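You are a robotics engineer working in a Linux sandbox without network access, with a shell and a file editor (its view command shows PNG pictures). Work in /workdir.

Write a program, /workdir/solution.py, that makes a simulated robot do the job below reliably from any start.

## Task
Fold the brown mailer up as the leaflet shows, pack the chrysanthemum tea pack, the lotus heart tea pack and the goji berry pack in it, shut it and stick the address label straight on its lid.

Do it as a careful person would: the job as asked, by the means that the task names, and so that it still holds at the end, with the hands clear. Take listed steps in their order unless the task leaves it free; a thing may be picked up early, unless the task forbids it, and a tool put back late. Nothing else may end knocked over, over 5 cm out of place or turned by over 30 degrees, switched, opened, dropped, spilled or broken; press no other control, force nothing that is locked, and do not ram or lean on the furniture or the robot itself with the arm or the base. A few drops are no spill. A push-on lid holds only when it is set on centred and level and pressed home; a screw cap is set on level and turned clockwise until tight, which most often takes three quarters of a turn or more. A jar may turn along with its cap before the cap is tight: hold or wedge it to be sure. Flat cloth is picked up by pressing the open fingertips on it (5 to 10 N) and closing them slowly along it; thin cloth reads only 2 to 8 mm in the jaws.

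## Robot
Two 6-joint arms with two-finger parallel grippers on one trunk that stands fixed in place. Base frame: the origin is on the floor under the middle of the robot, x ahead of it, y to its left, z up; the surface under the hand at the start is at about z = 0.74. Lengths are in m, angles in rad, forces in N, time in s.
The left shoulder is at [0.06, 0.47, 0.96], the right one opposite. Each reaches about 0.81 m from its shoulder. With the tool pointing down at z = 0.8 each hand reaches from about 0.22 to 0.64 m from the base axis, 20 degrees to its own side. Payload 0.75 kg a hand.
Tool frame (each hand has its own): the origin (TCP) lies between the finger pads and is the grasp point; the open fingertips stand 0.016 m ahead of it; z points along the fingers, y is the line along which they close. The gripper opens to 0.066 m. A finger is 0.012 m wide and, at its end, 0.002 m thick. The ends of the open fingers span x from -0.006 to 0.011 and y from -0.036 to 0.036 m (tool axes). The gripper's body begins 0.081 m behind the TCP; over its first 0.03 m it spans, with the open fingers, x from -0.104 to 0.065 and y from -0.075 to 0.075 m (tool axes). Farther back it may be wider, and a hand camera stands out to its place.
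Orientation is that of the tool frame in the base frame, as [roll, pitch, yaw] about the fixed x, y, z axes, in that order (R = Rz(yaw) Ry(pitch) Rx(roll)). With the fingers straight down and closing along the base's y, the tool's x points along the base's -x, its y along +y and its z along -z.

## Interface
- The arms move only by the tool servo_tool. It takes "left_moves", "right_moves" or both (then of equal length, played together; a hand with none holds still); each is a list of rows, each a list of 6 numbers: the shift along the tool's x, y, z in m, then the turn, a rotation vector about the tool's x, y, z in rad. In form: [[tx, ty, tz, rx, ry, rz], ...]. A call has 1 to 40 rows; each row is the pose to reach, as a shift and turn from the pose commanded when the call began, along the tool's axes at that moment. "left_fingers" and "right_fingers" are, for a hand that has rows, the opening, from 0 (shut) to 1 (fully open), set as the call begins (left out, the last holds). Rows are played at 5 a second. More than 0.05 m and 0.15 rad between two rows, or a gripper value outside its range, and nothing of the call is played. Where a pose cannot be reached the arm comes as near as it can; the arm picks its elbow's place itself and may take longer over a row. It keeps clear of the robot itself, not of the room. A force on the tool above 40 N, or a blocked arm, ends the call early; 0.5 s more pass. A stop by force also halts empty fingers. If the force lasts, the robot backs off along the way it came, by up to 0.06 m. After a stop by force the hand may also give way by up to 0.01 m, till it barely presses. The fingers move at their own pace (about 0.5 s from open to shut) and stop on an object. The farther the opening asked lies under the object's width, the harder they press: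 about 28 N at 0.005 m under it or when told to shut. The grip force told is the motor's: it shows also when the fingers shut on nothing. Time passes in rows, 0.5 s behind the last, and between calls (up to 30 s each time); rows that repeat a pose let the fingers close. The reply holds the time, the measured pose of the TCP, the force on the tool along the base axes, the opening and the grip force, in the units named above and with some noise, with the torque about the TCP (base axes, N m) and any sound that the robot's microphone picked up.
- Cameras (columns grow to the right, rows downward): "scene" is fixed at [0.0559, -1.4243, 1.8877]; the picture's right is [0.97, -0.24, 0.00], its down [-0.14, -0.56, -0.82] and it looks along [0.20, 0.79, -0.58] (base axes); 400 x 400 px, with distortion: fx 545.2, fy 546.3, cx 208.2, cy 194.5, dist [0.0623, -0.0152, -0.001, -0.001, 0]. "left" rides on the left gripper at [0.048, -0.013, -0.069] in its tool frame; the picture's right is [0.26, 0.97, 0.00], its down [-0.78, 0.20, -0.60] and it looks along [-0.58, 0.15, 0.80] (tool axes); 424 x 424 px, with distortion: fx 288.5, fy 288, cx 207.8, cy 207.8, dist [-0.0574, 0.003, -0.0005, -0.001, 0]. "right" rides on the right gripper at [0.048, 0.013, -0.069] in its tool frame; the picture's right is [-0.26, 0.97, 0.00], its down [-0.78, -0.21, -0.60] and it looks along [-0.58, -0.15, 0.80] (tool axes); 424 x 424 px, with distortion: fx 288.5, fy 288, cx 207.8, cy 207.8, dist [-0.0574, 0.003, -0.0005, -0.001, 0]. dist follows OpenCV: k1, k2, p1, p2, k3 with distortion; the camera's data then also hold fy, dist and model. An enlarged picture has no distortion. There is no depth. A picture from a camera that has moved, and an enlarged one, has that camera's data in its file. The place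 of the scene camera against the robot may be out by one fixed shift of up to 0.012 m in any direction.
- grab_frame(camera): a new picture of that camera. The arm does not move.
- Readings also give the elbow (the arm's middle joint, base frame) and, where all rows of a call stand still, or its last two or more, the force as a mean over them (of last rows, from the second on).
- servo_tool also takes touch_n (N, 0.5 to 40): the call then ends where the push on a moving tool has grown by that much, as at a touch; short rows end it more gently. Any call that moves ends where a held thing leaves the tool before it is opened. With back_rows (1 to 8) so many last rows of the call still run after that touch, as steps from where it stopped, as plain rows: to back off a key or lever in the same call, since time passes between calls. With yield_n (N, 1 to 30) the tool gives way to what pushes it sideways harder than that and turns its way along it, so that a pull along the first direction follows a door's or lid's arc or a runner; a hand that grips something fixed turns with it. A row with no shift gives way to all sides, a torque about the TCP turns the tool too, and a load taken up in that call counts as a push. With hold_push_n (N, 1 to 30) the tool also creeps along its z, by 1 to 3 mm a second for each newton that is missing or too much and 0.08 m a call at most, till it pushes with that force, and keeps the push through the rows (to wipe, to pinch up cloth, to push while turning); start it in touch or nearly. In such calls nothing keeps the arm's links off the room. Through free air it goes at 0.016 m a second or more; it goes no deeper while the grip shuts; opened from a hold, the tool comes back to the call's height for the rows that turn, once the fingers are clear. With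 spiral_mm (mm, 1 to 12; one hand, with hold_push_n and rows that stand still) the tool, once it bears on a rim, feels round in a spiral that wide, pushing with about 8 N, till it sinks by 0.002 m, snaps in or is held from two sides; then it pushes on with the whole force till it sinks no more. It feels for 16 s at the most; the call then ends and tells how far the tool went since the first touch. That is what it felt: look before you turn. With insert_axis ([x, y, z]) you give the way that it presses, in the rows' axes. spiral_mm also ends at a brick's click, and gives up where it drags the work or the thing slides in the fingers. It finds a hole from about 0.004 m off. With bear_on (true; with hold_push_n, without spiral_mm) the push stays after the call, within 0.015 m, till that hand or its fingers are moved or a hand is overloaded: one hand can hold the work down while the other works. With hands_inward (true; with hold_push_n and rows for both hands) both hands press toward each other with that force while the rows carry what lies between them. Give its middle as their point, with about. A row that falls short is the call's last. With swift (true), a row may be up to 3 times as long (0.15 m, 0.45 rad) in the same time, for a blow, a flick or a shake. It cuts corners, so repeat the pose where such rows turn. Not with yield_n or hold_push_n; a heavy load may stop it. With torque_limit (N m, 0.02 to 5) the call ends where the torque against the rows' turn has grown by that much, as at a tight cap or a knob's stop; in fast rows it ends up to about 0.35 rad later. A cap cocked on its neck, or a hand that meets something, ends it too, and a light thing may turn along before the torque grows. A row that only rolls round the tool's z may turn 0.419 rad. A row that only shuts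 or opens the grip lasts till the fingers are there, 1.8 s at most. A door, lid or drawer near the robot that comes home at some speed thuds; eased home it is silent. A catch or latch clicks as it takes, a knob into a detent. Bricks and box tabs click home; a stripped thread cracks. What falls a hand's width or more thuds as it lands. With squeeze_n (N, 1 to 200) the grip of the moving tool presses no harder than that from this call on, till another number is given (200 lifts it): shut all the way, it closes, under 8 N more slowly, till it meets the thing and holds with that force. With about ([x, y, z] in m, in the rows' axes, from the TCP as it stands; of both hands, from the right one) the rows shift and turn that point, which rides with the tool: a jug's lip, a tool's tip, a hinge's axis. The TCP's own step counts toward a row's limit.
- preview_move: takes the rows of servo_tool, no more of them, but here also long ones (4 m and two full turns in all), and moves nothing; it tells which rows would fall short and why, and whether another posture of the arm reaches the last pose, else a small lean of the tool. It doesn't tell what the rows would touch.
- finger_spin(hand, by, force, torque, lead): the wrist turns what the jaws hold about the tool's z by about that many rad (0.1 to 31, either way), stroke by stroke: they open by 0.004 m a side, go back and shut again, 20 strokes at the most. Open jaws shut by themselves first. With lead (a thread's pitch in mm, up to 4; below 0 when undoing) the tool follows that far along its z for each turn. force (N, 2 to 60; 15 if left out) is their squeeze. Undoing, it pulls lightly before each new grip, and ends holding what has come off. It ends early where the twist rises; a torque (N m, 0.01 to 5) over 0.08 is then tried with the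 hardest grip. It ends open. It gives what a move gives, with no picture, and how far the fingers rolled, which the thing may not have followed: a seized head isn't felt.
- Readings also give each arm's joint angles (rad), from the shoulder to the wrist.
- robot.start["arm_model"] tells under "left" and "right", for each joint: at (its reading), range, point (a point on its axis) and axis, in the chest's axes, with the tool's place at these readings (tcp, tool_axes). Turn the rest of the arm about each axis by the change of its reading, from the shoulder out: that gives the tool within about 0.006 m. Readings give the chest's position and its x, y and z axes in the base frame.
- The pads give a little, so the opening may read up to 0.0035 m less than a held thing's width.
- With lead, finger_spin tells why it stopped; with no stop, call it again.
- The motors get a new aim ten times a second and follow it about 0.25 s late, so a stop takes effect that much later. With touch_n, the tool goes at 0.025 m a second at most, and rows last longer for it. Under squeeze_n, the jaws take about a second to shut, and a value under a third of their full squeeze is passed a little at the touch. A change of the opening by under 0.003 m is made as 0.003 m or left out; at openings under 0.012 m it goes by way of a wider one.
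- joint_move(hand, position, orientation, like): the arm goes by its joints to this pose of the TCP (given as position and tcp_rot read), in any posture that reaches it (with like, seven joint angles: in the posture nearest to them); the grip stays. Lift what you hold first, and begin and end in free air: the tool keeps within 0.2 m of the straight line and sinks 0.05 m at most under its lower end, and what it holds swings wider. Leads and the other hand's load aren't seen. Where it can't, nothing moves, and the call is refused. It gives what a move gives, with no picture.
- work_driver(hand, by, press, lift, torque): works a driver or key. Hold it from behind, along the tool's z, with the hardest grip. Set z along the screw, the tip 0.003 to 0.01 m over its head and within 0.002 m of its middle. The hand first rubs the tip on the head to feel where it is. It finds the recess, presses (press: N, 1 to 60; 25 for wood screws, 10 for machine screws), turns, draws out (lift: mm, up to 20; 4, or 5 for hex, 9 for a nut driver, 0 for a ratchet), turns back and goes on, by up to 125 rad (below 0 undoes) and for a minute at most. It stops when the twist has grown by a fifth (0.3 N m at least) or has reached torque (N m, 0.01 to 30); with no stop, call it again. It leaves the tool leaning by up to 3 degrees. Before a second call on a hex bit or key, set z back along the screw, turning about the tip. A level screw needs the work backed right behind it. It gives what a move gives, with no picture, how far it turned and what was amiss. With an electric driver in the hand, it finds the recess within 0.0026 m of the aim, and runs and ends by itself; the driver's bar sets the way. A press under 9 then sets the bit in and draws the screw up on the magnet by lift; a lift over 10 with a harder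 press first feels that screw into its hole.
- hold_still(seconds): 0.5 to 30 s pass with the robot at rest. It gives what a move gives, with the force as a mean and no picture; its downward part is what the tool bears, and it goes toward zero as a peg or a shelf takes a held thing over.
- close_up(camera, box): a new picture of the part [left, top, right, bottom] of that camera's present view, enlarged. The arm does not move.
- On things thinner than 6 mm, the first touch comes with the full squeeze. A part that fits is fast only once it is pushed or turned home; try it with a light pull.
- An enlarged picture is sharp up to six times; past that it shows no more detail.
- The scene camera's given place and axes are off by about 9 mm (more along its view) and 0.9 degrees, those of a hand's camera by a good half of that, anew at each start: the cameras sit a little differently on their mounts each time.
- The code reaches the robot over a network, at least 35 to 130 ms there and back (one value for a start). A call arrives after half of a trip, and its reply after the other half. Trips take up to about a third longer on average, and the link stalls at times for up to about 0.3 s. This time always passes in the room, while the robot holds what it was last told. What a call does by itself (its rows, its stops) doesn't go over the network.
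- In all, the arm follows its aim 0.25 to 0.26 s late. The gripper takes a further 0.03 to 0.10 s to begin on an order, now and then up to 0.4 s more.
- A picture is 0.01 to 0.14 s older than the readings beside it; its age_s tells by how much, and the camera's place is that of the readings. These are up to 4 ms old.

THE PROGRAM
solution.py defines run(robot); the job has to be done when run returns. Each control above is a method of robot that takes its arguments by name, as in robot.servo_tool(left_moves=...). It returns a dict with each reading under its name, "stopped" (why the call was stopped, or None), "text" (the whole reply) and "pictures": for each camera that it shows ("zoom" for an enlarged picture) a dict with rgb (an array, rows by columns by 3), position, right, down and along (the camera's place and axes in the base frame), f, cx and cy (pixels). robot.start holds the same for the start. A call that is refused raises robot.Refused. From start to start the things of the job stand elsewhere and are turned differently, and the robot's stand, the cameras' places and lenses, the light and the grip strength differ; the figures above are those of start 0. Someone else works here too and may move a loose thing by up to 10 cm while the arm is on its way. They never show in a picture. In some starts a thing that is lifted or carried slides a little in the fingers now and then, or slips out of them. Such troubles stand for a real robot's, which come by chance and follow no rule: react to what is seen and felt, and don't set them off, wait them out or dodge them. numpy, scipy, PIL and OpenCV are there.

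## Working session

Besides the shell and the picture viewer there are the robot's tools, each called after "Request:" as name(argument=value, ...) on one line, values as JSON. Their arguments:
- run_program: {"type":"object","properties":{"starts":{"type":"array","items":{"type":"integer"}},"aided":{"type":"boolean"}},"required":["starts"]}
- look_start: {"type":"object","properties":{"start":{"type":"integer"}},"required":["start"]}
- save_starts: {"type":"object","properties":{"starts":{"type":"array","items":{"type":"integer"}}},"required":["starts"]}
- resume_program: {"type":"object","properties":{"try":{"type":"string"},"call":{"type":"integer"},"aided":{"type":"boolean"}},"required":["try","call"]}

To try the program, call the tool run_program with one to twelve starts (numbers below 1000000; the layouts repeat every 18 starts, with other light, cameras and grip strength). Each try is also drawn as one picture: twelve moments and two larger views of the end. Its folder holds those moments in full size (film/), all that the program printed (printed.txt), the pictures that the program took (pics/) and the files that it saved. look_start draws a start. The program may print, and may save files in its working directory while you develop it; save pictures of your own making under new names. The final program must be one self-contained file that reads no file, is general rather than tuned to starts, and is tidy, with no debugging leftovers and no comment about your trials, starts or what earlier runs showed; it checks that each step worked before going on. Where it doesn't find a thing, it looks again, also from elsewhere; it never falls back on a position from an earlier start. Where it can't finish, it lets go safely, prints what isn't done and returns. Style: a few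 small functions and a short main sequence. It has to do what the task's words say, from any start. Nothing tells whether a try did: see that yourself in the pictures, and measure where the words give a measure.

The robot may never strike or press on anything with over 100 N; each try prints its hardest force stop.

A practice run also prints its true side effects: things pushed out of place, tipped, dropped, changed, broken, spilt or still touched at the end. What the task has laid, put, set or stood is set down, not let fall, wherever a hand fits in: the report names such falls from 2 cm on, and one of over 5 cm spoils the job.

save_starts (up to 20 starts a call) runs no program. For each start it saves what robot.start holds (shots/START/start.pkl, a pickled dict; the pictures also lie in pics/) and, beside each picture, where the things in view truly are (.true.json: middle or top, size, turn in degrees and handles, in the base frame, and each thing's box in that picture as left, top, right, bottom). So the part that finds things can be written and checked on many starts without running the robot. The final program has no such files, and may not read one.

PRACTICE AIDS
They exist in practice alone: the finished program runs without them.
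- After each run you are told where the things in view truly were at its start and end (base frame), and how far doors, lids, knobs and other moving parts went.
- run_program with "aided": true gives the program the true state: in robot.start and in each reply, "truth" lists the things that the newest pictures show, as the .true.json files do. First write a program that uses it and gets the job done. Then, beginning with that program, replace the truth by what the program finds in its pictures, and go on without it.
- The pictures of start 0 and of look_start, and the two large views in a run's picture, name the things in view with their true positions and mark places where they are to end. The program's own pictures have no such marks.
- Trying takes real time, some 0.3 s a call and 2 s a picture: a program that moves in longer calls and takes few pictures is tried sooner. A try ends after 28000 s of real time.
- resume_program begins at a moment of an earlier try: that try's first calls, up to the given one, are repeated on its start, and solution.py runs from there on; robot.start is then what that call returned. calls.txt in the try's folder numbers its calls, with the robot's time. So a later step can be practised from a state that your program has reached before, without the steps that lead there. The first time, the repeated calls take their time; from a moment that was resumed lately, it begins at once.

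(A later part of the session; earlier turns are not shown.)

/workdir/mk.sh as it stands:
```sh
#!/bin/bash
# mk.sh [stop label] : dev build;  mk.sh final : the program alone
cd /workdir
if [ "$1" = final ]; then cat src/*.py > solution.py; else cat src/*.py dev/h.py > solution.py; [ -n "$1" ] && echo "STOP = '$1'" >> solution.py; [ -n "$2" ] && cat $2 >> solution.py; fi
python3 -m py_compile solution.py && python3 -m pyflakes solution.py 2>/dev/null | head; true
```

```bash
cd /workdir && ./mk.sh final; grep -n "open(\|pickle\|truth" solution.py; wc -l solution.py; cp solution.py /tmp/final099.py; cat src/f_main.py
```

```text
1867 solution.py


# ---------------------------------------------------------------- packs and label

def level(height, x, y):
    return shifted(on_table(x, y), height / 1000 * UP)


def views_over(arm, places):
    """Pictures straight down from over these places on the arm's own side."""
    views = []
    for x, y, z in places:
        arm.fly(arm.at(on_table(0, 0), [x, y, z], 0.25, 0, 180), opening=FULL_OPENING)
        arm.rig.wait(0.5)
        views.append(View(arm))
    return views


def survey_packs(rig, names):
    """The frames on the tops of these packs."""
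    views = []
    for places in ([(380, 310, 230), (380, 490, 230)], [(300, 250, 200), (300, 560, 200), (450, 400, 200)]):
        views += views_over(rig.left, places)
        packs = {name: find_pack(views, name, level(BOARD_HEIGHT + PACK_HEIGHT, 0.45, 0.4), 270) for name in names}
        if all(top is not None for top in packs.values()):
            return packs
    raise Trouble('not all tea packs were found')


def survey_label(rig):
    """The frame of the label on its feeder."""
    views = []
    for places in ([(330, 290, 240), (330, 430, 240)], [(260, 230, 220), (260, 500, 220), (420, 380, 220)]):
        views += views_over(rig.right, places)
        label = find_label(views, level(FEEDER_HEIGHT, 0.36, -0.36), 200)
        if label is not None:
            label = find_label(views_over(rig.right, [(1000 * label[0, 3] - 10, -1000 * label[1, 3], 150)]), label, 20)
        if label is not None:
            return label
    raise Trouble('the label was not found')


def free_lane(packs, label):
    """The least and the greatest y at which the squared blank clears the label feeder and the tea board."""
    board = np.vstack([apply(top, outline_points([(-77, -50), (-77, 50), (77, 50), (77, -50)], 10)[0]) for top in packs.values()])
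    feeder = apply(label, [[u, v, 0] for u in (-0.011, 0.1) for v in (-0.06, 0.06)])
    return feeder[:, 1].max() + 0.237, min(y - np.interp(x, [0.43, 0.45], [0.237, 0.15]) for x, y, _ in board)


def over_pack(frame, u, v, z, lean=0.22):
    """The hand over a pack that lies along u, a little off its middle so that it clears the upright lid."""
    return tool_at(frame, [u - 11, v, z], [lean, 0, -1], U)


def pick_pack(arm, name, top):
    """Takes a pack from above. It is looked at again on the way down, as it may be moved meanwhile."""
    for _ in range(6):
        top = max((top, top @ pose(turn(UP, np.pi))), key=lambda top: min(arm.ease_of(over_pack(top, 0, 0, z)) for z in (-10, 75)))
        arm.fly(over_pack(top, 0, 0, 75), opening=FULL_OPENING, squeeze_n=200)
        for z in (None, 18):
            if z:
                arm.go(over_pack(top, 0, 0, z))
                arm.trim()
            arm.rig.wait(0.5)
            seen, top = top, find_pack([View(arm)], name, top, 25 if z else 110)
            if top is None or norm(top[:3, 3] - seen[:3, 3]) > (0.004 if z else 0.012) or abs(yaw_of(inv(seen) @ top)) > (5 if z else 20):
                break
        else:
            arm.go(over_pack(top, 0, 0, -12))
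            arm.grip(0, 6, squeeze_n=9)
            if 39 < arm.opening() < 50:
                arm.holding = True
                return arm.go(over_pack(top, 0, 0, 0), over_pack(top, 0, 0, 85))
            arm.grip(FULL_OPENING, squeeze_n=200)
        arm.go(over_pack(seen, 0, 0, 75))
        top = survey_packs(arm.rig, [name])[name] if top is None else top
    raise Trouble(f'the {name} pack could not be gripped')


def place_pack(box, arm, v, floor):
    """Carries the pack in front of the wing into the box and sets it down at this height."""
    def hand(u, z, v=v):
        return over_pack(box.place, u, v, z)

    arm.fly(hand(-55, 105, 230))
    arm.go(hand(-55, 100), hand(0, 85), hand(1, floor + 30))
    arm.trim()
    arm.go(hand(1, floor + 7), step=0.008)
    arm.holding = False
    arm.grip(49, squeeze_n=200)
    arm.go(hand(1, 70), hand(-10, 115))


def spread_packs(box, arm):
    """Opens the jaws between the first two packs: wide enough for the third, and leaving room for the wings beside them."""
    def hand(u, z):
        return over_pack(box.place, u, 0, z, 0.1)

    arm.go(hand(-5, 80), hand(10, 35), opening=0)
    arm.trim()
    arm.go(hand(10, 9))
    for opening in (30, 45):
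        arm.grip(opening, 1)
    arm.go(hand(10, 70), over_pack(box.place, -10, 0, 115))


def packs_in_box(box, names):
    """Looks down into the box, and leaves it in front of the wing. Gives the v (mm) of each of these packs that lies there."""
    arm = box.rig.left
    in_front = over_pack(box.place, -55, 1000 * apply(inv(box.place), arm.goal()[:3, 3])[1], 130)
    arm.go(in_front, over_pack(box.place, -45, 25, 130), opening=FULL_OPENING, squeeze_n=200)
    box.look(arm.other)
    views = [View(arm)]
    arm.go(over_pack(box.place, -45, -25, 130))
    box.sight(arm)
    views.append(View(arm))
    arm.go(over_pack(box.place, -55, 40, 125), over_pack(box.place, -55, 230, 120))
    tops = {name: find_pack(views, name, box.place @ pose(origin=(CARD + PACK_HEIGHT / 1000) * UP), 65) for name in names}
    return {name: 1000 * (inv(box.place) @ top)[1, 3] for name, top in tops.items() if top is not None}


def pack_teas(box, packs):
    """Lays the packs side by side in the box; one whose place is taken goes on top."""
    arm, lying = box.rig.left, {}
    box.park()
    arm.fly(over_pack(box.place, -55, 230, 120))
    for name, v in zip(packs, (-31, 31, 0)):
        def put(attempt):
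            taken = any(abs(other - v) < 46 for other in lying.values())
            pick_pack(arm, name, survey_packs(box.rig, [name])[name] if attempt else packs[name])
            place_pack(box, arm, v, 3 + PACK_HEIGHT * taken)
            if v > 0 and not taken:
                spread_packs(box, arm)

        def packed():
            lying.update(packs_in_box(box, [*lying, name]))
            return name in lying

        achieve(box, f'pack the {name} pack', put, packed, 4)


def label_grip(frame, u, v, z, dip):
    """The right hand pinching the label from its side, with the fingertips on a place of the label's frame."""
    return tool_at(frame, [u, v, z], heading(90, dip), heading(180))


def take_label(rig):
    """Comes down with the jaws astride the edge of the label's free end, pinches it and lifts it off."""
    arm, label = rig.right, survey_label(rig)
    arm.fly(label_grip(label, -36, -25, 110, 52), opening=42)
    arm.go(label_grip(label, -36, -25, 30, 52))
    arm.trim()
    arm.go(label_grip(label, -36, -25, 2, 52), label_grip(label, -36, -8, 3, 25))
    arm.trim()
    arm.grip(0, 4, squeeze_n=200)
    arm.go(label_grip(label, -33, -8, 20, 25), label_grip(label, -20, -8, 80, 25), step=0.008)


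def dab(arm, frame, u, v=-5):
    arm.touch_down(arm.at(frame, [u, v, 1], 0, 0.5, -90), 10)


def pin_label(arm, goal):
    """Holds the label's far end down. Pressed beside its middle it twists; it is then let spring back and pressed anew."""
    v = -6
    for _ in range(2):
        dab(arm, goal, 33, v)
        twist = label_twist(View(arm), goal)
        if abs(twist) < 3.5:
            return
        arm.rise(0.014)
        v -= 5 * np.sign(twist)
    dab(arm, goal, 33, v)


def lay_label(box):
    """Sets the label's far end on the lid, holds it there with the left hand, draws the right out and presses it on."""
    presser, arm = box.rig.arms
    goal, grip = box.place @ LABEL_ON_LID, label_grip(np.eye(4), -36, -8, 0, 0)

    def held(place, pitch, roll):
        axes = turn(V, radians(pitch)) @ turn(U, -radians(roll))
        return goal @ pose(axes, np.array(place) / 1000 - axes @ [-0.036, -0.008, 0])

    presser.fly(presser.at(goal, [20, 20, 115], 0.25, 0.3, 200))
    arm.go(held([-25, -100, 84], 0, 10) @ grip, held([-30, -8, 64], 0, 5) @ grip)
    for place, pitch in (([-30, -8, 48], 0), ([-29, -8, 46], 14)):
        arm.go(held(place, pitch, 5) @ grip)
        arm.trim()
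        box.rig.wait(0.5)
        expected = arm.actual() @ inv(grip) @ pose(turn(V, radians(5)), [0, 0, -0.003])
        label = find_loose_label([View(presser)], expected, 15)
        if label is None:
            raise Trouble('the label is not in the hand')
        grip = inv(label) @ expected @ grip
    presser.fly(presser.at(goal, [30, 30, 75], 0, 0.5, -90), opening=0)
    arm.go(held([-32, -8, 40], 17, 8) @ grip, held([-33, -8, 20], 12, 15) @ grip, step=0.005)
    pin_label(presser, goal)
    arm.grip(8)
    arm.go(*[held(place, 12, 18) @ grip for place in ([-43, -9, 19], [-55, -14, 19], [-55, -40, 18], [-45, -80, 36])], step=0.005)
    arm.rise(0.06)
    for u in (37, 18, 6, -6, -18, -28, -37):
        presser.rise(0.014)
        dab(presser, goal, u)
    presser.rise(0.06)


def stick_label(box):
    def stick(_):
        take_label(box.rig)
        lay_label(box)

    def stuck():
        box.park()
        label = find_loose_label(box.views(box.rig.arms, False), box.place @ LABEL_ON_LID, 25)
        return label is not None and abs(yaw_of(inv(box.place) @ label)) < 6

    achieve(box, 'stick the label on', stick, stuck)


# ---------------------------------------------------------------- the job

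def fold_mailer(box, low, high):
    """Folds the walls and wings up. low and high bound the y at which the flat blank may lie."""
    left, right = box.rig.arms
    y = max(low + 0.018, min(-0.015, high - 0.02))
    lift_lid(box, y)
    fold_front(box, right, 0.338, y)
    fold_back(box, right, 0.33 - 0.3 * max(0, y), y)
    move_blank(box, 0.33 - 0.06 * y, y)
    fold_side(box, left)
    unclamp(box, right)
    carry_box(box, left, np.clip(low + 0.085, -0.005, 0.165))
    fold_side(box, right)
    carry_box(box, left, max(-0.005, low + 0.014))
    unclamp(box, left)
    fold_wings(box)


def run(robot):
    rig = Rig(robot)
    left_to_do = ['fold the mailer', 'pack the teas', 'shut the lid', 'stick the label on']
    try:
        box = calibrate(rig)
        packs = survey_packs(rig, PACKS)
        lane = free_lane(packs, survey_label(rig))
        for step in (lambda: fold_mailer(box, *lane), lambda: pack_teas(box, packs), lambda: shut(box), lambda: stick_label(box)):
            step()
            left_to_do.pop(0)
    except Trouble as trouble:
        back_off(rig)
        print(f'Stopped: {trouble}. Not done: {", ".join(left_to_do)}.')
```

Request:
run_program(starts=[312,313,314,315,316,317,318,319,320,321,322,323], aided=false)

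```text
start 312: the program ran to its end; ended at 613 s after 358 calls; force stops 0; side effects: none; picture: runs/099_start312/film.png
truly, at the start (base frame, m): brown mailer middle [0.312, 0.101, 0.741], turned -96.0 degrees; chrysanthemum tea pack middle [0.397, 0.464, 0.756], turned -88.0 degrees; brown mailer inside top [0.316, 0.1, 0.743], turned -96.0 degrees; lotus heart tea pack middle [0.485, 0.462, 0.756], turned -95.0 degrees; goji berry pack middle [0.573, 0.46, 0.756], turned -89.0 degrees; address label middle [0.339, -0.233, 0.815], turned -108.0 degrees; brown mailer front wall middle [0.221, 0.11, 0.741], turned to 0.0 degrees (shut 90.0, open 0.0); brown mailer right outer wall middle [0.299, -0.03, 0.741], turned to 0.0 degrees (shut 90.0, open 0.0); brown mailer right front ear middle [0.21, -0.011, 0.741], turned to -0.0 degrees (shut 90.0, open 0.0); brown mailer right wall top middle [0.295, -0.065, 0.741], turned to -0.0 degrees (shut 90.0, open 0.0); brown mailer back wall middle [0.403, 0.091, 0.741], turned to -0.0 degrees (shut 90.0, open 0.0); brown mailer right back ear middle [0.389, -0.029, 0.741], turned to 0.0 degrees (shut 90.0, open 0.0); brown mailer right inner wall middle [0.292, -0.101, 0.741], turned to -0.0 degrees (shut 90.0, open 0.0); brown mailer left outer wall middle [0.325, 0.231, 0.741], turned to 0.0 degrees (shut 90.0, open 0.0); brown mailer left front ear middle [0.234, 0.23, 0.741], turned to -0.0 degrees (shut 90.0, open 0.0); brown mailer left back ear middle [0.414, 0.212, 0.741], turned to 0.0 degrees (shut 90.0, open 0.0)
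truly, at the end (base frame, m): brown mailer middle [0.318, 0.149, 0.741], turned -89.0 degrees; chrysanthemum tea pack middle [0.397, 0.464, 0.756], turned -88.0 degrees; brown mailer inside top [0.322, 0.149, 0.743], turned -89.0 degrees; lotus heart tea pack middle [0.485, 0.462, 0.756], turned -95.0 degrees; goji berry pack middle [0.573, 0.46, 0.756], turned -89.0 degrees; address label middle [0.339, -0.233, 0.815], turned -108.0 degrees; brown mailer left wall top middle [0.317, 0.244, 0.806], turned to 90.6 degrees (shut 90.0, open 0.0); brown mailer left inner wall middle [0.317, 0.24, 0.774], turned to 88.8 degrees (shut 90.0, open 0.0); brown mailer left outer wall middle [0.317, 0.247, 0.774], turned to 89.6 degrees (shut 90.0, open 0.0); brown mailer left lid wing middle [0.381, 0.261, 0.864], turned to 1.2 degrees (shut 90.0, open 0.0); brown mailer front wall middle [0.259, 0.148, 0.774], turned to 90.1 degrees (shut 90.0, open 0.0); brown mailer lid middle [0.382, 0.15, 0.864], turned to -1.5 degrees (shut 90.0, open 0.0); brown mailer left back ear middle [0.35, 0.244, 0.774], turned to 89.5 degrees (shut 90.0, open 0.0); brown mailer tuck flap middle [0.388, 0.15, 0.95], turned to -0.2 degrees (shut 90.0, open 0.0); brown mailer back wall middle [0.378, 0.149, 0.774], turned to 88.0 degrees (shut 90.0, open 0.0); brown mailer right lid wing middle [0.384, 0.038, 0.864], turned to -1.4 degrees (shut 90.0, open 0.0)
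truly, parts that move: brown mailer front wall turns from 90 (shut) to 0 (open) degrees: 0 at the start, 0 to 143 on the way, 90.1 at the end; brown mailer right outer wall turns from 90 (shut) to 0 (open) degrees: 0 at the start, 0 to 0.6 on the way, 0.3 at the end; brown mailer right front ear turns from 90 (shut) to 0 (open) degrees: -0 at the start, -18 to 114.5 on the way, 63.8 at the end; brown mailer right wall top turns from 90 (shut) to 0 (open) degrees: -0 at the start, -0.1 to 0.2 on the way, 0.2 at the end; brown mailer back wall turns from 90 (shut) to 0 (open) degrees: -0 at the start, -0 to 151.7 on the way, 88 at the end; brown mailer right back ear turns from 90 (shut) to 0 (open) degrees: 0 at the start, -41.6 to 0 on the way, -13.1 at the end; brown mailer right inner wall turns from 90 (shut) to 0 (open) degrees: -0 at the start, -0 to 0.4 on the way, 0.4 at the end; brown mailer left outer wall turns from 90 (shut) to 0 (open) degrees: 0 at the start, -0.1 to 90.4 on the way, 89.6 at the end
Stopped: could not fold the right front ear. Not done: fold the mailer, pack the teas, shut the lid, stick the label on.

start 313: the program ran to its end; ended at 1039 s after 627 calls; force stops 0; side effects: none; picture: runs/099_start313/film.png
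truly, at the start (base frame, m): brown mailer middle [0.302, 0.036, 0.741], turned -68.0 degrees; chrysanthemum tea pack middle [0.364, 0.433, 0.756], turned -93.0 degrees; brown mailer inside top [0.305, 0.038, 0.743], turned -68.0 degrees; lotus heart tea pack middle [0.451, 0.423, 0.756], turned -101.0 degrees; goji berry pack middle [0.538, 0.413, 0.756], turned -94.0 degrees; address label middle [0.371, -0.346, 0.815], turned -102.0 degrees; tea board middle [0.451, 0.423, 0.744], turned -96.0 degrees; brown mailer front wall middle [0.217, 0.002, 0.741], turned to -0.0 degrees (shut 90.0, open 0.0); brown mailer right outer wall middle [0.35, -0.086, 0.741], turned to 0.0 degrees (shut 90.0, open 0.0); brown mailer right front ear middle [0.263, -0.11, 0.741], turned to -0.0 degrees (shut 90.0, open 0.0); brown mailer back wall middle [0.387, 0.07, 0.741], turned to 0.0 degrees (shut 90.0, open 0.0); brown mailer right wall top middle [0.363, -0.119, 0.741], turned to -0.0 degrees (shut 90.0, open 0.0); brown mailer right back ear middle [0.43, -0.043, 0.741], turned to 0.0 degrees (shut 90.0, open 0.0); brown mailer right inner wall middle [0.376, -0.152, 0.741], turned to -0.0 degrees (shut 90.0, open 0.0); brown mailer left outer wall middle [0.253, 0.158, 0.741], turned to 0.0 degrees (shut 90.0, open 0.0); brown mailer left front ear middle [0.173, 0.115, 0.741], turned to -0.0 degrees (shut 90.0, open 0.0)
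truly, at the end (base frame, m): address label middle [0.329, -0.016, 0.806], turned -85.0 degrees; brown mailer left wall top middle [0.318, 0.099, 0.806], turned to 90.8 degrees (shut 90.0, open 0.0); brown mailer right wall top middle [0.333, -0.091, 0.806], turned to 92.0 degrees (shut 90.0, open 0.0); brown mailer left outer wall middle [0.318, 0.102, 0.774], turned to 89.6 degrees (shut 90.0, open 0.0); brown mailer left lid wing middle [0.32, 0.09, 0.78], turned to 92.2 degrees (shut 90.0, open 0.0); brown mailer left inner wall middle [0.318, 0.095, 0.774], turned to 88.5 degrees (shut 90.0, open 0.0); brown mailer right lid wing middle [0.334, -0.082, 0.78], turned to 92.0 degrees (shut 90.0, open 0.0); brown mailer right outer wall middle [0.334, -0.094, 0.774], turned to 89.6 degrees (shut 90.0, open 0.0); brown mailer right inner wall middle [0.333, -0.087, 0.774], turned to 87.4 degrees (shut 90.0, open 0.0); brown mailer lid middle [0.326, 0.004, 0.804], turned to 91.4 degrees (shut 90.0, open 0.0); brown mailer front wall middle [0.267, -0.001, 0.774], turned to 89.4 degrees (shut 90.0, open 0.0); brown mailer back wall middle [0.384, 0.009, 0.774], turned to 90.9 degrees (shut 90.0, open 0.0); label feeder middle [0.411, -0.351, 0.777], turned -105.0 degrees; tea board middle [0.451, 0.423, 0.744], turned -97.0 degrees
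truly, parts that move: brown mailer front wall turns from 90 (shut) to 0 (open) degrees: -0 at the start, -0 to 146 on the way, 89.4 at the end; brown mailer right outer wall turns from 90 (shut) to 0 (open) degrees: 0 at the start, 0 to 90.4 on the way, 89.6 at the end; brown mailer right front ear turns from 90 (shut) to 0 (open) degrees: -0 at the start, -26.2 to 155.8 on the way, 89.5 at the end; brown mailer back wall turns from 90 (shut) to 0 (open) degrees: 0 at the start, 0 to 156.1 on the way, 90.9 at the end; brown mailer right wall top turns from 90 (shut) to 0 (open) degrees: -0 at the start, -1.2 to 99.2 on the way, 92 at the end; brown mailer right back ear turns from 90 (shut) to 0 (open) degrees: 0 at the start, -53.1 to 162.3 on the way, 89.5 at the end; brown mailer right inner wall turns from 90 (shut) to 0 (open) degrees: -0 at the start, -1.2 to 108.5 on the way, 87.4 at the end; brown mailer left outer wall turns from 90 (shut) to 0 (open) degrees: 0 at the start, -0.2 to 90.4 on the way, 89.6 at the end

start 314: the program ran to its end; ended at 1077 s after 611 calls; force stops 0; side effects: none; picture: runs/099_start314/film.png
truly, at the start (base frame, m): brown mailer middle [0.319, 0.043, 0.741], turned -71.0 degrees; chrysanthemum tea pack middle [0.597, 0.312, 0.756], turned 80.0 degrees; brown mailer inside top [0.323, 0.045, 0.743], turned -71.0 degrees; lotus heart tea pack middle [0.512, 0.332, 0.756], turned 73.0 degrees; goji berry pack middle [0.426, 0.352, 0.756], turned 79.0 degrees; address label middle [0.387, -0.364, 0.815], turned -96.0 degrees; tea board middle [0.512, 0.332, 0.744], turned 77.0 degrees; brown mailer left lid wing middle [0.454, 0.209, 0.741], turned to 0.0 degrees (shut 90.0, open 0.0);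 brown mailer left back ear middle [0.364, 0.188, 0.741], turned to 0.0 degrees (shut 90.0, open 0.0); brown mailer right front ear middle [0.275, -0.101, 0.741], turned to -0.0 degrees (shut 90.0, open 0.0); brown mailer front wall middle [0.233, 0.013, 0.741], turned to 0.0 degrees (shut 90.0, open 0.0); brown mailer right outer wall middle [0.363, -0.08, 0.741], turned to 0.0 degrees (shut 90.0, open 0.0); brown mailer right wall top middle [0.375, -0.114, 0.741], turned to -0.0 degrees (shut 90.0, open 0.0); brown mailer right inner wall middle [0.387, -0.147, 0.741], turned to -0.0 degrees (shut 90.0, open 0.0); brown mailer left inner wall middle [0.252, 0.234, 0.742], turned to -0.0 degrees (shut 90.0, open 0.0); brown mailer right back ear middle [0.445, -0.041, 0.741], turned to 0.0 degrees (shut 90.0, open 0.0)
truly, at the end (base frame, m): address label middle [0.33, -0.031, 0.806], turned -89.0 degrees; brown mailer left wall top middle [0.328, 0.083, 0.806], turned to 91.6 degrees (shut 90.0, open 0.0); brown mailer right wall top middle [0.33, -0.108, 0.806], turned to 91.8 degrees (shut 90.0, open 0.0); brown mailer left outer wall middle [0.328, 0.086, 0.774], turned to 89.6 degrees (shut 90.0, open 0.0); brown mailer right lid wing middle [0.331, -0.099, 0.78], turned to 90.4 degrees (shut 90.0, open 0.0); brown mailer left lid wing middle [0.329, 0.074, 0.78], turned to 92.4 degrees (shut 90.0, open 0.0); brown mailer right outer wall middle [0.33, -0.111, 0.774], turned to 89.6 degrees (shut 90.0, open 0.0); brown mailer left inner wall middle [0.328, 0.079, 0.774], turned to 87.8 degrees (shut 90.0, open 0.0); brown mailer right inner wall middle [0.33, -0.104, 0.774], turned to 87.6 degrees (shut 90.0, open 0.0); brown mailer lid middle [0.329,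 -0.012, 0.804], turned to 91.3 degrees (shut 90.0, open 0.0); brown mailer front wall middle [0.27, -0.013, 0.774], turned to 89.3 degrees (shut 90.0, open 0.0); brown mailer back wall middle [0.387, -0.012, 0.774], turned to 91.0 degrees (shut 90.0, open 0.0); label feeder middle [0.429, -0.363, 0.777], turned -97.0 degrees; tea board middle [0.512, 0.332, 0.744], turned 77.0 degrees
truly, parts that move: brown mailer left lid wing turns from 90 (shut) to 0 (open) degrees: 0 at the start, -0.1 to 158.9 on the way, 92.4 at the end; brown mailer left back ear turns from 90 (shut) to 0 (open) degrees: 0 at the start, -56 to 161 on the way, 89.5 at the end; brown mailer right front ear turns from 90 (shut) to 0 (open) degrees: -0 at the start, -27.2 to 154.1 on the way, 89.5 at the end; brown mailer front wall turns from 90 (shut) to 0 (open) degrees: 0 at the start, 0 to 146.3 on the way, 89.3 at the end; brown mailer right outer wall turns from 90 (shut) to 0 (open) degrees: 0 at the start, 0 to 90.4 on the way, 89.6 at the end; brown mailer right wall top turns from 90 (shut) to 0 (open) degrees: -0 at the start, -0.1 to 99.3 on the way, 91.8 at the end; brown mailer right inner wall turns from 90 (shut) to 0 (open) degrees: -0 at the start, -0.1 to 107 on the way, 87.6 at the end; brown mailer left inner wall turns from 90 (shut) to 0 (open) degrees: -0 at the start, -0 to 109.3 on the way, 87.8 at the end

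start 315: the program ran to its end; ended at 1097 s after 626 calls; force stops 0; side effects: none; picture: runs/099_start315/film.png
truly, at the start (base frame, m): brown mailer middle [0.331, 0.136, 0.741], turned -119.0 degrees; chrysanthemum tea pack middle [0.343, 0.609, 0.756], turned 171.0 degrees; brown mailer inside top [0.334, 0.134, 0.743], turned -119.0 degrees; lotus heart tea pack middle [0.325, 0.523, 0.756], turned 164.0 degrees; goji berry pack middle [0.306, 0.437, 0.756], turned 170.0 degrees; address label middle [0.327, -0.232, 0.815], turned -67.0 degrees; brown mailer right outer wall middle [0.268, 0.021, 0.741], turned to 0.0 degrees (shut 90.0, open 0.0); brown mailer right wall top middle [0.251, -0.011, 0.741], turned to -0.0 degrees (shut 90.0, open 0.0); brown mailer right back ear middle [0.352, -0.014, 0.741], turned to 0.0 degrees (shut 90.0, open 0.0); brown mailer right inner wall middle [0.234, -0.042, 0.741], turned to -0.0 degrees (shut 90.0, open 0.0); brown mailer right front ear middle [0.193, 0.073, 0.741], turned to -0.0 degrees (shut 90.0, open 0.0); brown mailer back wall middle [0.411, 0.092, 0.741], turned to -0.0 degrees (shut 90.0, open 0.0); brown mailer front wall middle [0.25, 0.18, 0.741], turned to 0.0 degrees (shut 90.0, open 0.0); brown mailer right lid wing middle [0.437, -0.049, 0.741], turned to 0.0 degrees (shut 90.0, open 0.0); brown mailer lid middle [0.49, 0.049, 0.741], turned to -0.0 degrees (shut 90.0, open 0.0); brown mailer left front ear middle [0.309, 0.286, 0.741], turned to -0.0 degrees (shut 90.0, open 0.0)
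truly, at the end (base frame, m): address label middle [0.317, 0.092, 0.806], turned -89.0 degrees; brown mailer left wall top middle [0.314, 0.206, 0.806], turned to 91.0 degrees (shut 90.0, open 0.0); brown mailer right wall top middle [0.314, 0.016, 0.806], turned to 92.1 degrees (shut 90.0, open 0.0); brown mailer left outer wall middle [0.314, 0.209, 0.774], turned to 89.6 degrees (shut 90.0, open 0.0); brown mailer left lid wing middle [0.314, 0.197, 0.78], turned to 92.4 degrees (shut 90.0, open 0.0); brown mailer right lid wing middle [0.315, 0.023, 0.78], turned to 89.2 degrees (shut 90.0, open 0.0); brown mailer right outer wall middle [0.314, 0.012, 0.774], turned to 89.6 degrees (shut 90.0, open 0.0); brown mailer left inner wall middle [0.314, 0.202, 0.774], turned to 88.4 degrees (shut 90.0, open 0.0); brown mailer right inner wall middle [0.314, 0.019, 0.774], turned to 87.2 degrees (shut 90.0, open 0.0); brown mailer lid middle [0.314, 0.111, 0.804], turned to 91.4 degrees (shut 90.0, open 0.0); brown mailer front wall middle [0.254, 0.111, 0.774], turned to 89.4 degrees (shut 90.0, open 0.0); brown mailer tuck flap middle [0.257, 0.111, 0.773], turned to 88.2 degrees (shut 90.0, open 0.0); label feeder middle [0.364, -0.215, 0.777], turned -68.0 degrees; brown mailer back wall middle [0.372, 0.111, 0.774], turned to 91.0 degrees (shut 90.0, open 0.0); tea board middle [0.325, 0.523, 0.744], turned 168.0 degrees
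truly, parts that move: brown mailer right outer wall turns from 90 (shut) to 0 (open) degrees: 0 at the start, 0 to 90.4 on the way, 89.6 at the end; brown mailer right wall top turns from 90 (shut) to 0 (open) degrees: -0 at the start, -0.1 to 99.4 on the way, 92.1 at the end; brown mailer right back ear turns from 90 (shut) to 0 (open) degrees: 0 at the start, -49.4 to 162.5 on the way, 89.5 at the end; brown mailer right inner wall turns from 90 (shut) to 0 (open) degrees: -0 at the start, -0 to 109.5 on the way, 87.2 at the end; brown mailer right front ear turns from 90 (shut) to 0 (open) degrees: -0 at the start, -27.9 to 155.9 on the way, 89.5 at the end; brown mailer back wall turns from 90 (shut) to 0 (open) degrees: -0 at the start, -0 to 153.9 on the way, 91 at the end; brown mailer front wall turns from 90 (shut) to 0 (open) degrees: 0 at the start, 0 to 147.1 on the way, 89.4 at the end; brown mailer right lid wing turns from 90 (shut) to 0 (open) degrees: 0 at the start, -2.7 to 157.2 on the way, 89.2 at the end

start 316: the program ran to its end; ended at 1124 s after 652 calls; force stops 0; side effects: none; picture: runs/099_start316/film.png
truly, at the start (base frame, m): brown mailer middle [0.288, 0.102, 0.741], turned -101.0 degrees; chrysanthemum tea pack middle [0.497, 0.476, 0.756], turned 108.0 degrees; brown mailer inside top [0.292, 0.101, 0.743], turned -101.0 degrees; lotus heart tea pack middle [0.411, 0.454, 0.756], turned 101.0 degrees; goji berry pack middle [0.326, 0.432, 0.756], turned 107.0 degrees; address label middle [0.33, -0.31, 0.815], turned -97.0 degrees; brown mailer right outer wall middle [0.264, -0.027, 0.741], turned to 0.0 degrees (shut 90.0, open 0.0); brown mailer right back ear middle [0.355, -0.034, 0.741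], turned to 0.0 degrees (shut 90.0, open 0.0); brown mailer right wall top middle [0.258, -0.062, 0.741], turned to -0.0 degrees (shut 90.0, open 0.0); brown mailer back wall middle [0.378, 0.085, 0.741], turned to -0.0 degrees (shut 90.0, open 0.0); brown mailer right inner wall middle [0.251, -0.097, 0.741], turned to -0.0 degrees (shut 90.0, open 0.0); brown mailer front wall middle [0.199, 0.118, 0.741], turned to -0.0 degrees (shut 90.0, open 0.0); brown mailer right lid wing middle [0.447, -0.041, 0.741], turned to 0.0 degrees (shut 90.0, open 0.0); brown mailer lid middle [0.467, 0.068, 0.741], turned to -0.0 degrees (shut 90.0, open 0.0); brown mailer left outer wall middle [0.312, 0.23, 0.741], turned to 0.0 degrees (shut 90.0, open 0.0); brown mailer left back ear middle [0.399, 0.204, 0.741], turned to 0.0 degrees (shut 90.0, open 0.0)
truly, at the end (base frame, m): address label middle [0.315, -0.02, 0.806], turned -88.0 degrees; brown mailer left wall top middle [0.308, 0.096, 0.806], turned to 90.8 degrees (shut 90.0, open 0.0); brown mailer right wall top middle [0.316, -0.095, 0.806], turned to 92.5 degrees (shut 90.0, open 0.0); brown mailer left outer wall middle [0.308, 0.099, 0.774], turned to 89.6 degrees (shut 90.0, open 0.0); brown mailer left lid wing middle [0.309, 0.087, 0.78], turned to 92.2 degrees (shut 90.0, open 0.0); brown mailer right outer wall middle [0.316, -0.098, 0.774], turned to 89.6 degrees (shut 90.0, open 0.0); brown mailer right lid wing middle [0.317, -0.085, 0.78], turned to 92.6 degrees (shut 90.0, open 0.0); brown mailer left inner wall middle [0.308, 0.092, 0.774], turned to 88.5 degrees (shut 90.0, open 0.0); brown mailer right inner wall middle [0.316, -0.091, 0.774], turned to 86.9 degrees (shut 90.0, open 0.0); brown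 mailer lid middle [0.313, 0.001, 0.804], turned to 91.4 degrees (shut 90.0, open 0.0); brown mailer front wall middle [0.253, -0.002, 0.774], turned to 89.4 degrees (shut 90.0, open 0.0); label feeder middle [0.372, -0.314, 0.777], turned -98.0 degrees; brown mailer back wall middle [0.371, 0.003, 0.774], turned to 90.9 degrees (shut 90.0, open 0.0); tea board middle [0.411, 0.454, 0.744], turned 105.0 degrees
truly, parts that move: brown mailer right outer wall turns from 90 (shut) to 0 (open) degrees: 0 at the start, 0 to 90.4 on the way, 89.6 at the end; brown mailer right back ear turns from 90 (shut) to 0 (open) degrees: 0 at the start, -46.7 to 163.8 on the way, 89.5 at the end; brown mailer right wall top turns from 90 (shut) to 0 (open) degrees: -0 at the start, -0.5 to 99.2 on the way, 92.5 at the end; brown mailer back wall turns from 90 (shut) to 0 (open) degrees: -0 at the start, -0 to 153.9 on the way, 90.9 at the end; brown mailer right inner wall turns from 90 (shut) to 0 (open) degrees: -0 at the start, -0.4 to 109.5 on the way, 86.9 at the end; brown mailer front wall turns from 90 (shut) to 0 (open) degrees: -0 at the start, -0 to 147 on the way, 89.4 at the end; brown mailer right lid wing turns from 90 (shut) to 0 (open) degrees: 0 at the start, -2.8 to 159.3 on the way, 92.6 at the end; brown mailer lid turns from 90 (shut) to 0 (open) degrees: -0 at the start, -6.3 to 91.4 on the way, 91.4 at the end
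pack the lotus heart pack: stopped in row 5 (left hand): the held thing left the tool; the commanded pose is now the measured one

start 317: the program ran to its end; ended at 1162 s after 681 calls; force stops 0; side effects: none; picture: runs/099_start317/film.png
truly, at the start (base frame, m): brown mailer middle [0.354, -0.093, 0.741], turned -63.0 degrees; chrysanthemum tea pack middle [0.339, 0.283, 0.756], turned -58.0 degrees; brown mailer inside top [0.357, -0.091, 0.743], turned -63.0 degrees; lotus heart tea pack middle [0.416, 0.325, 0.756], turned -65.0 degrees; goji berry pack middle [0.493, 0.367, 0.756], turned -59.0 degrees; address label middle [0.374, -0.466, 0.815], turned -107.0 degrees; brown mailer left inner wall middle [0.263, 0.088, 0.742], turned to -0.0 degrees (shut 90.0, open 0.0); brown mailer front wall middle [0.272, -0.134, 0.741], turned to 0.0 degrees (shut 90.0, open 0.0); brown mailer left wall top middle [0.279, 0.056, 0.742], turned to -0.0 degrees (shut 90.0, open 0.0); brown mailer left back ear middle [0.38, 0.056, 0.741], turned to 0.0 degrees (shut 90.0, open 0.0); brown mailer right front ear middle [0.327, -0.242, 0.741], turned to -0.0 degrees (shut 90.0, open 0.0); brown mailer left outer wall middle [0.295, 0.024, 0.741], turned to 0.0 degrees (shut 90.0, open 0.0); brown mailer right outer wall middle [0.412, -0.21, 0.741], turned to 0.0 degrees (shut 90.0, open 0.0); brown mailer left lid wing middle [0.467, 0.088, 0.741], turned to 0.0 degrees (shut 90.0, open 0.0); brown mailer right wall top middle [0.428, -0.242, 0.741], turned to -0.0 degrees (shut 90.0, open 0.0); brown mailer back wall middle [0.436, -0.052, 0.741], turned to -0.0 degrees (shut 90.0, open 0.0)
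truly, at the end (base frame, m): address label middle [0.327, -0.017, 0.806], turned -79.0 degrees; brown mailer left wall top middle [0.305, 0.093, 0.806], turned to 91.2 degrees (shut 90.0, open 0.0); brown mailer right wall top middle [0.34, -0.094, 0.806], turned to 91.2 degrees (shut 90.0, open 0.0); brown mailer right front ear middle [0.307, -0.1, 0.773], turned to 89.5 degrees (shut 90.0, open 0.0); brown mailer left outer wall middle [0.304, 0.097, 0.774], turned to 89.6 degrees (shut 90.0, open 0.0); brown mailer left lid wing middle [0.307, 0.085, 0.78], turned to 91.3 degrees (shut 90.0, open 0.0); brown mailer left inner wall middle [0.306, 0.09, 0.774], turned to 88.2 degrees (shut 90.0, open 0.0); brown mailer right lid wing middle [0.339, -0.086, 0.78], turned to 90.0 degrees (shut 90.0, open 0.0); brown mailer right outer wall middle [0.34, -0.097, 0.774], turned to 89.6 degrees (shut 90.0, open 0.0); brown mailer right inner wall middle [0.339, -0.09, 0.774], turned to 88.2 degrees (shut 90.0, open 0.0); brown mailer front wall middle [0.264, -0.011, 0.774], turned to 89.4 degrees (shut 90.0, open 0.0); brown mailer tuck flap middle [0.267, -0.011, 0.773], turned to 88.2 degrees (shut 90.0, open 0.0); brown mailer lid middle [0.323, 0.0, 0.804], turned to 91.4 degrees (shut 90.0, open 0.0); brown mailer back wall middle [0.38, 0.01, 0.774], turned to 90.9 degrees (shut 90.0, open 0.0); tea board middle [0.416, 0.325, 0.744], turned -61.0 degrees; label feeder middle [0.415, -0.472, 0.777], turned -106.0 degrees
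truly, parts that move: brown mailer left inner wall turns from 90 (shut) to 0 (open) degrees: -0 at the start, -0.1 to 109 on the way, 88.2 at the end; brown mailer front wall turns from 90 (shut) to 0 (open) degrees: 0 at the start, 0 to 145.1 on the way, 89.4 at the end; brown mailer left wall top turns from 90 (shut) to 0 (open) degrees: -0 at the start, -0.3 to 99.4 on the way, 91.2 at the end; brown mailer left back ear turns from 90 (shut) to 0 (open) degrees: 0 at the start, -38.3 to 151.2 on the way, 89.5 at the end; brown mailer right front ear turns from 90 (shut) to 0 (open) degrees: -0 at the start, -23.8 to 154.4 on the way, 89.5 at the end; brown mailer left outer wall turns from 90 (shut) to 0 (open) degrees: 0 at the start, -0.2 to 90.4 on the way, 89.6 at the end; brown mailer right outer wall turns from 90 (shut) to 0 (open) degrees: 0 at the start, 0 to 90.4 on the way, 89.6 at the end; brown mailer left lid wing turns from 90 (shut) to 0 (open) degrees: 0 at the start, -0.1 to 161.3 on the way, 91.3 at the end

start 318: the program ran to its end; ended at 1141 s after 658 calls; force stops 1, the hardest at 40 N; side effects: none; picture: runs/099_start318/film.png
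truly, at the start (base frame, m): brown mailer middle [0.289, 0.011, 0.741], turned -76.0 degrees; chrysanthemum tea pack middle [0.418, 0.436, 0.756], turned -174.0 degrees; brown mailer inside top [0.292, 0.012, 0.743], turned -76.0 degrees; lotus heart tea pack middle [0.423, 0.348, 0.756], turned 179.0 degrees; goji berry pack middle [0.428, 0.26, 0.756], turned -175.0 degrees; address label middle [0.339, -0.48, 0.815], turned -81.0 degrees; brown mailer front wall middle [0.2, -0.012, 0.741], turned to -0.0 degrees (shut 90.0, open 0.0); brown mailer right outer wall middle [0.321, -0.116, 0.741], turned to 0.0 degrees (shut 90.0, open 0.0); brown mailer back wall middle [0.377, 0.033, 0.741], turned to -0.0 degrees (shut 90.0, open 0.0); brown mailer right front ear middle [0.231, -0.129, 0.741], turned to -0.0 degrees (shut 90.0, open 0.0); tea board middle [0.423, 0.348, 0.744], turned -177.0 degrees; brown mailer right wall top middle [0.33, -0.151, 0.741], turned to -0.0 degrees (shut 90.0, open 0.0); brown mailer right back ear middle [0.406, -0.084, 0.741], turned to 0.0 degrees (shut 90.0, open 0.0); brown mailer left outer wall middle [0.256, 0.138, 0.741], turned to 0.0 degrees (shut 90.0, open 0.0); brown mailer right inner wall middle [0.338, -0.185, 0.741], turned to -0.0 degrees (shut 90.0, open 0.0); brown mailer left back ear middle [0.346, 0.151, 0.741], turned to 0.0 degrees (shut 90.0, open 0.0)
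truly, at the end (base frame, m): address label middle [0.321, -0.033, 0.806], turned -90.0 degrees; brown mailer right wall top middle [0.321, -0.108, 0.806], turned to 91.0 degrees (shut 90.0, open 0.0); brown mailer left wall top middle [0.32, 0.082, 0.806], turned to 91.1 degrees (shut 90.0, open 0.0); brown mailer right outer wall middle [0.321, -0.112, 0.774], turned to 89.6 degrees (shut 90.0, open 0.0); brown mailer right lid wing middle [0.322, -0.1, 0.78], turned to 91.0 degrees (shut 90.0, open 0.0); brown mailer left lid wing middle [0.321, 0.074, 0.78], turned to 90.7 degrees (shut 90.0, open 0.0); brown mailer left outer wall middle [0.32, 0.085, 0.774], turned to 89.6 degrees (shut 90.0, open 0.0); brown mailer right inner wall middle [0.321, -0.105, 0.774], turned to 88.4 degrees (shut 90.0, open 0.0); brown mailer left inner wall middle [0.32, 0.078, 0.774], turned to 88.3 degrees (shut 90.0, open 0.0); brown mailer lid middle [0.321, -0.013, 0.804], turned to 91.4 degrees (shut 90.0, open 0.0); brown mailer front wall middle [0.261, -0.014, 0.774], turned to 89.4 degrees (shut 90.0, open 0.0); brown mailer back wall middle [0.379, -0.013, 0.774], turned to 90.9 degrees (shut 90.0, open 0.0); tea board middle [0.423, 0.348, 0.744], turned -177.0 degrees; label feeder middle [0.379, -0.469, 0.777], turned -80.0 degrees
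truly, parts that move: brown mailer front wall turns from 90 (shut) to 0 (open) degrees: -0 at the start, -0 to 145.9 on the way, 89.4 at the end; brown mailer right outer wall turns from 90 (shut) to 0 (open) degrees: 0 at the start, 0 to 90.4 on the way, 89.6 at the end; brown mailer back wall turns from 90 (shut) to 0 (open) degrees: -0 at the start, -0 to 157.5 on the way, 90.9 at the end; brown mailer right front ear turns from 90 (shut) to 0 (open) degrees: -0 at the start, -26 to 156.1 on the way, 89.5 at the end; brown mailer right wall top turns from 90 (shut) to 0 (open) degrees: -0 at the start, -0.1 to 99.3 on the way, 91 at the end; brown mailer right back ear turns from 90 (shut) to 0 (open) degrees: 0 at the start, -58.5 to 162.7 on the way, 89.5 at the end; brown mailer left outer wall turns from 90 (shut) to 0 (open) degrees: 0 at the start, -0.1 to 90.4 on the way, 89.6 at the end; brown mailer right inner wall turns from 90 (shut) to 0 (open) degrees: -0 at the start, -0 to 109.3 on the way, 88.4 at the end
shut the lid: stopped in row 25 (right hand): the force on the tool passed its limit at 40 N (the readings are from after the stop); the commanded pose is now the measured one

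start 319: the program ran to its end; ended at 1026 s after 626 calls; force stops 0; side effects: none; picture: runs/099_start319/film.png
truly, at the start (base frame, m): brown mailer middle [0.325, -0.067, 0.741], turned -100.0 degrees; chrysanthemum tea pack middle [0.461, 0.272, 0.756], turned -2.0 degrees; brown mailer inside top [0.329, -0.067, 0.743], turned -100.0 degrees; lotus heart tea pack middle [0.469, 0.359, 0.756], turned -9.0 degrees; goji berry pack middle [0.477, 0.447, 0.756], turned -3.0 degrees; address label middle [0.309, -0.412, 0.815], turned -70.0 degrees; brown mailer back wall middle [0.415, -0.082, 0.741], turned to -0.0 degrees (shut 90.0, open 0.0); brown mailer right outer wall middle [0.303, -0.196, 0.741], turned to 0.0 degrees (shut 90.0, open 0.0); brown mailer left inner wall middle [0.358, 0.133, 0.742], turned to -0.0 degrees (shut 90.0, open 0.0); brown mailer right back ear middle [0.394, -0.201, 0.741], turned to 0.0 degrees (shut 90.0, open 0.0); brown mailer front wall middle [0.235, -0.051, 0.741], turned to 0.0 degrees (shut 90.0, open 0.0); tea board middle [0.469, 0.359, 0.744], turned -5.0 degrees; brown mailer right wall top middle [0.297, -0.231, 0.741], turned to -0.0 degrees (shut 90.0, open 0.0); brown mailer left wall top middle [0.353, 0.098, 0.742], turned to -0.0 degrees (shut 90.0, open 0.0); brown mailer right front ear middle [0.216, -0.171, 0.741], turned to -0.0 degrees (shut 90.0, open 0.0); brown mailer lid middle [0.504, -0.097, 0.741], turned to -0.0 degrees (shut 90.0, open 0.0)
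truly, at the end (base frame, m): address label middle [0.318, -0.013, 0.806], turned -85.0 degrees; brown mailer left wall top middle [0.306, 0.102, 0.806], turned to 90.6 degrees (shut 90.0, open 0.0); brown mailer right wall top middle [0.322, -0.088, 0.806], turned to 91.6 degrees (shut 90.0, open 0.0); brown mailer left outer wall middle [0.306, 0.105, 0.774], turned to 89.6 degrees (shut 90.0, open 0.0); brown mailer left lid wing middle [0.308, 0.093, 0.78], turned to 91.7 degrees (shut 90.0, open 0.0); brown mailer left inner wall middle [0.307, 0.098, 0.774], turned to 88.7 degrees (shut 90.0, open 0.0); brown mailer right lid wing middle [0.322, -0.079, 0.78], turned to 90.8 degrees (shut 90.0, open 0.0); brown mailer right outer wall middle [0.322, -0.091, 0.774], turned to 89.6 degrees (shut 90.0, open 0.0); brown mailer right inner wall middle [0.322, -0.084, 0.774], turned to 87.7 degrees (shut 90.0, open 0.0); brown mailer lid middle [0.315, 0.007, 0.804], turned to 91.3 degrees (shut 90.0, open 0.0); brown mailer front wall middle [0.255, 0.002, 0.774], turned to 89.3 degrees (shut 90.0, open 0.0); brown mailer back wall middle [0.372, 0.012, 0.774], turned to 91.0 degrees (shut 90.0, open 0.0); label feeder middle [0.348, -0.393, 0.777], turned -69.0 degrees; tea board middle [0.469, 0.359, 0.744], turned -5.0 degrees
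truly, parts that move: brown mailer back wall turns from 90 (shut) to 0 (open) degrees: -0 at the start, -0 to 151.6 on the way, 91 at the end; brown mailer right outer wall turns from 90 (shut) to 0 (open) degrees: 0 at the start, 0 to 90.4 on the way, 89.6 at the end; brown mailer left inner wall turns from 90 (shut) to 0 (open) degrees: -0 at the start, -0 to 109 on the way, 88.7 at the end; brown mailer right back ear turns from 90 (shut) to 0 (open) degrees: 0 at the start, -39 to 164.1 on the way, 89.5 at the end; brown mailer front wall turns from 90 (shut) to 0 (open) degrees: 0 at the start, 0 to 145.8 on the way, 89.3 at the end; brown mailer right wall top turns from 90 (shut) to 0 (open) degrees: -0 at the start, -0.1 to 99.4 on the way, 91.6 at the end; brown mailer left wall top turns from 90 (shut) to 0 (open) degrees: -0 at the start, -0.3 to 99.1 on the way, 90.6 at the end; brown mailer right front ear turns from 90 (shut) to 0 (open) degrees: -0 at the start, -25.9 to 157.6 on the way, 89.5 at the end

start 320: the program ran to its end; ended at 1069 s after 607 calls; force stops 0; side effects: none; picture: runs/099_start320/film.png
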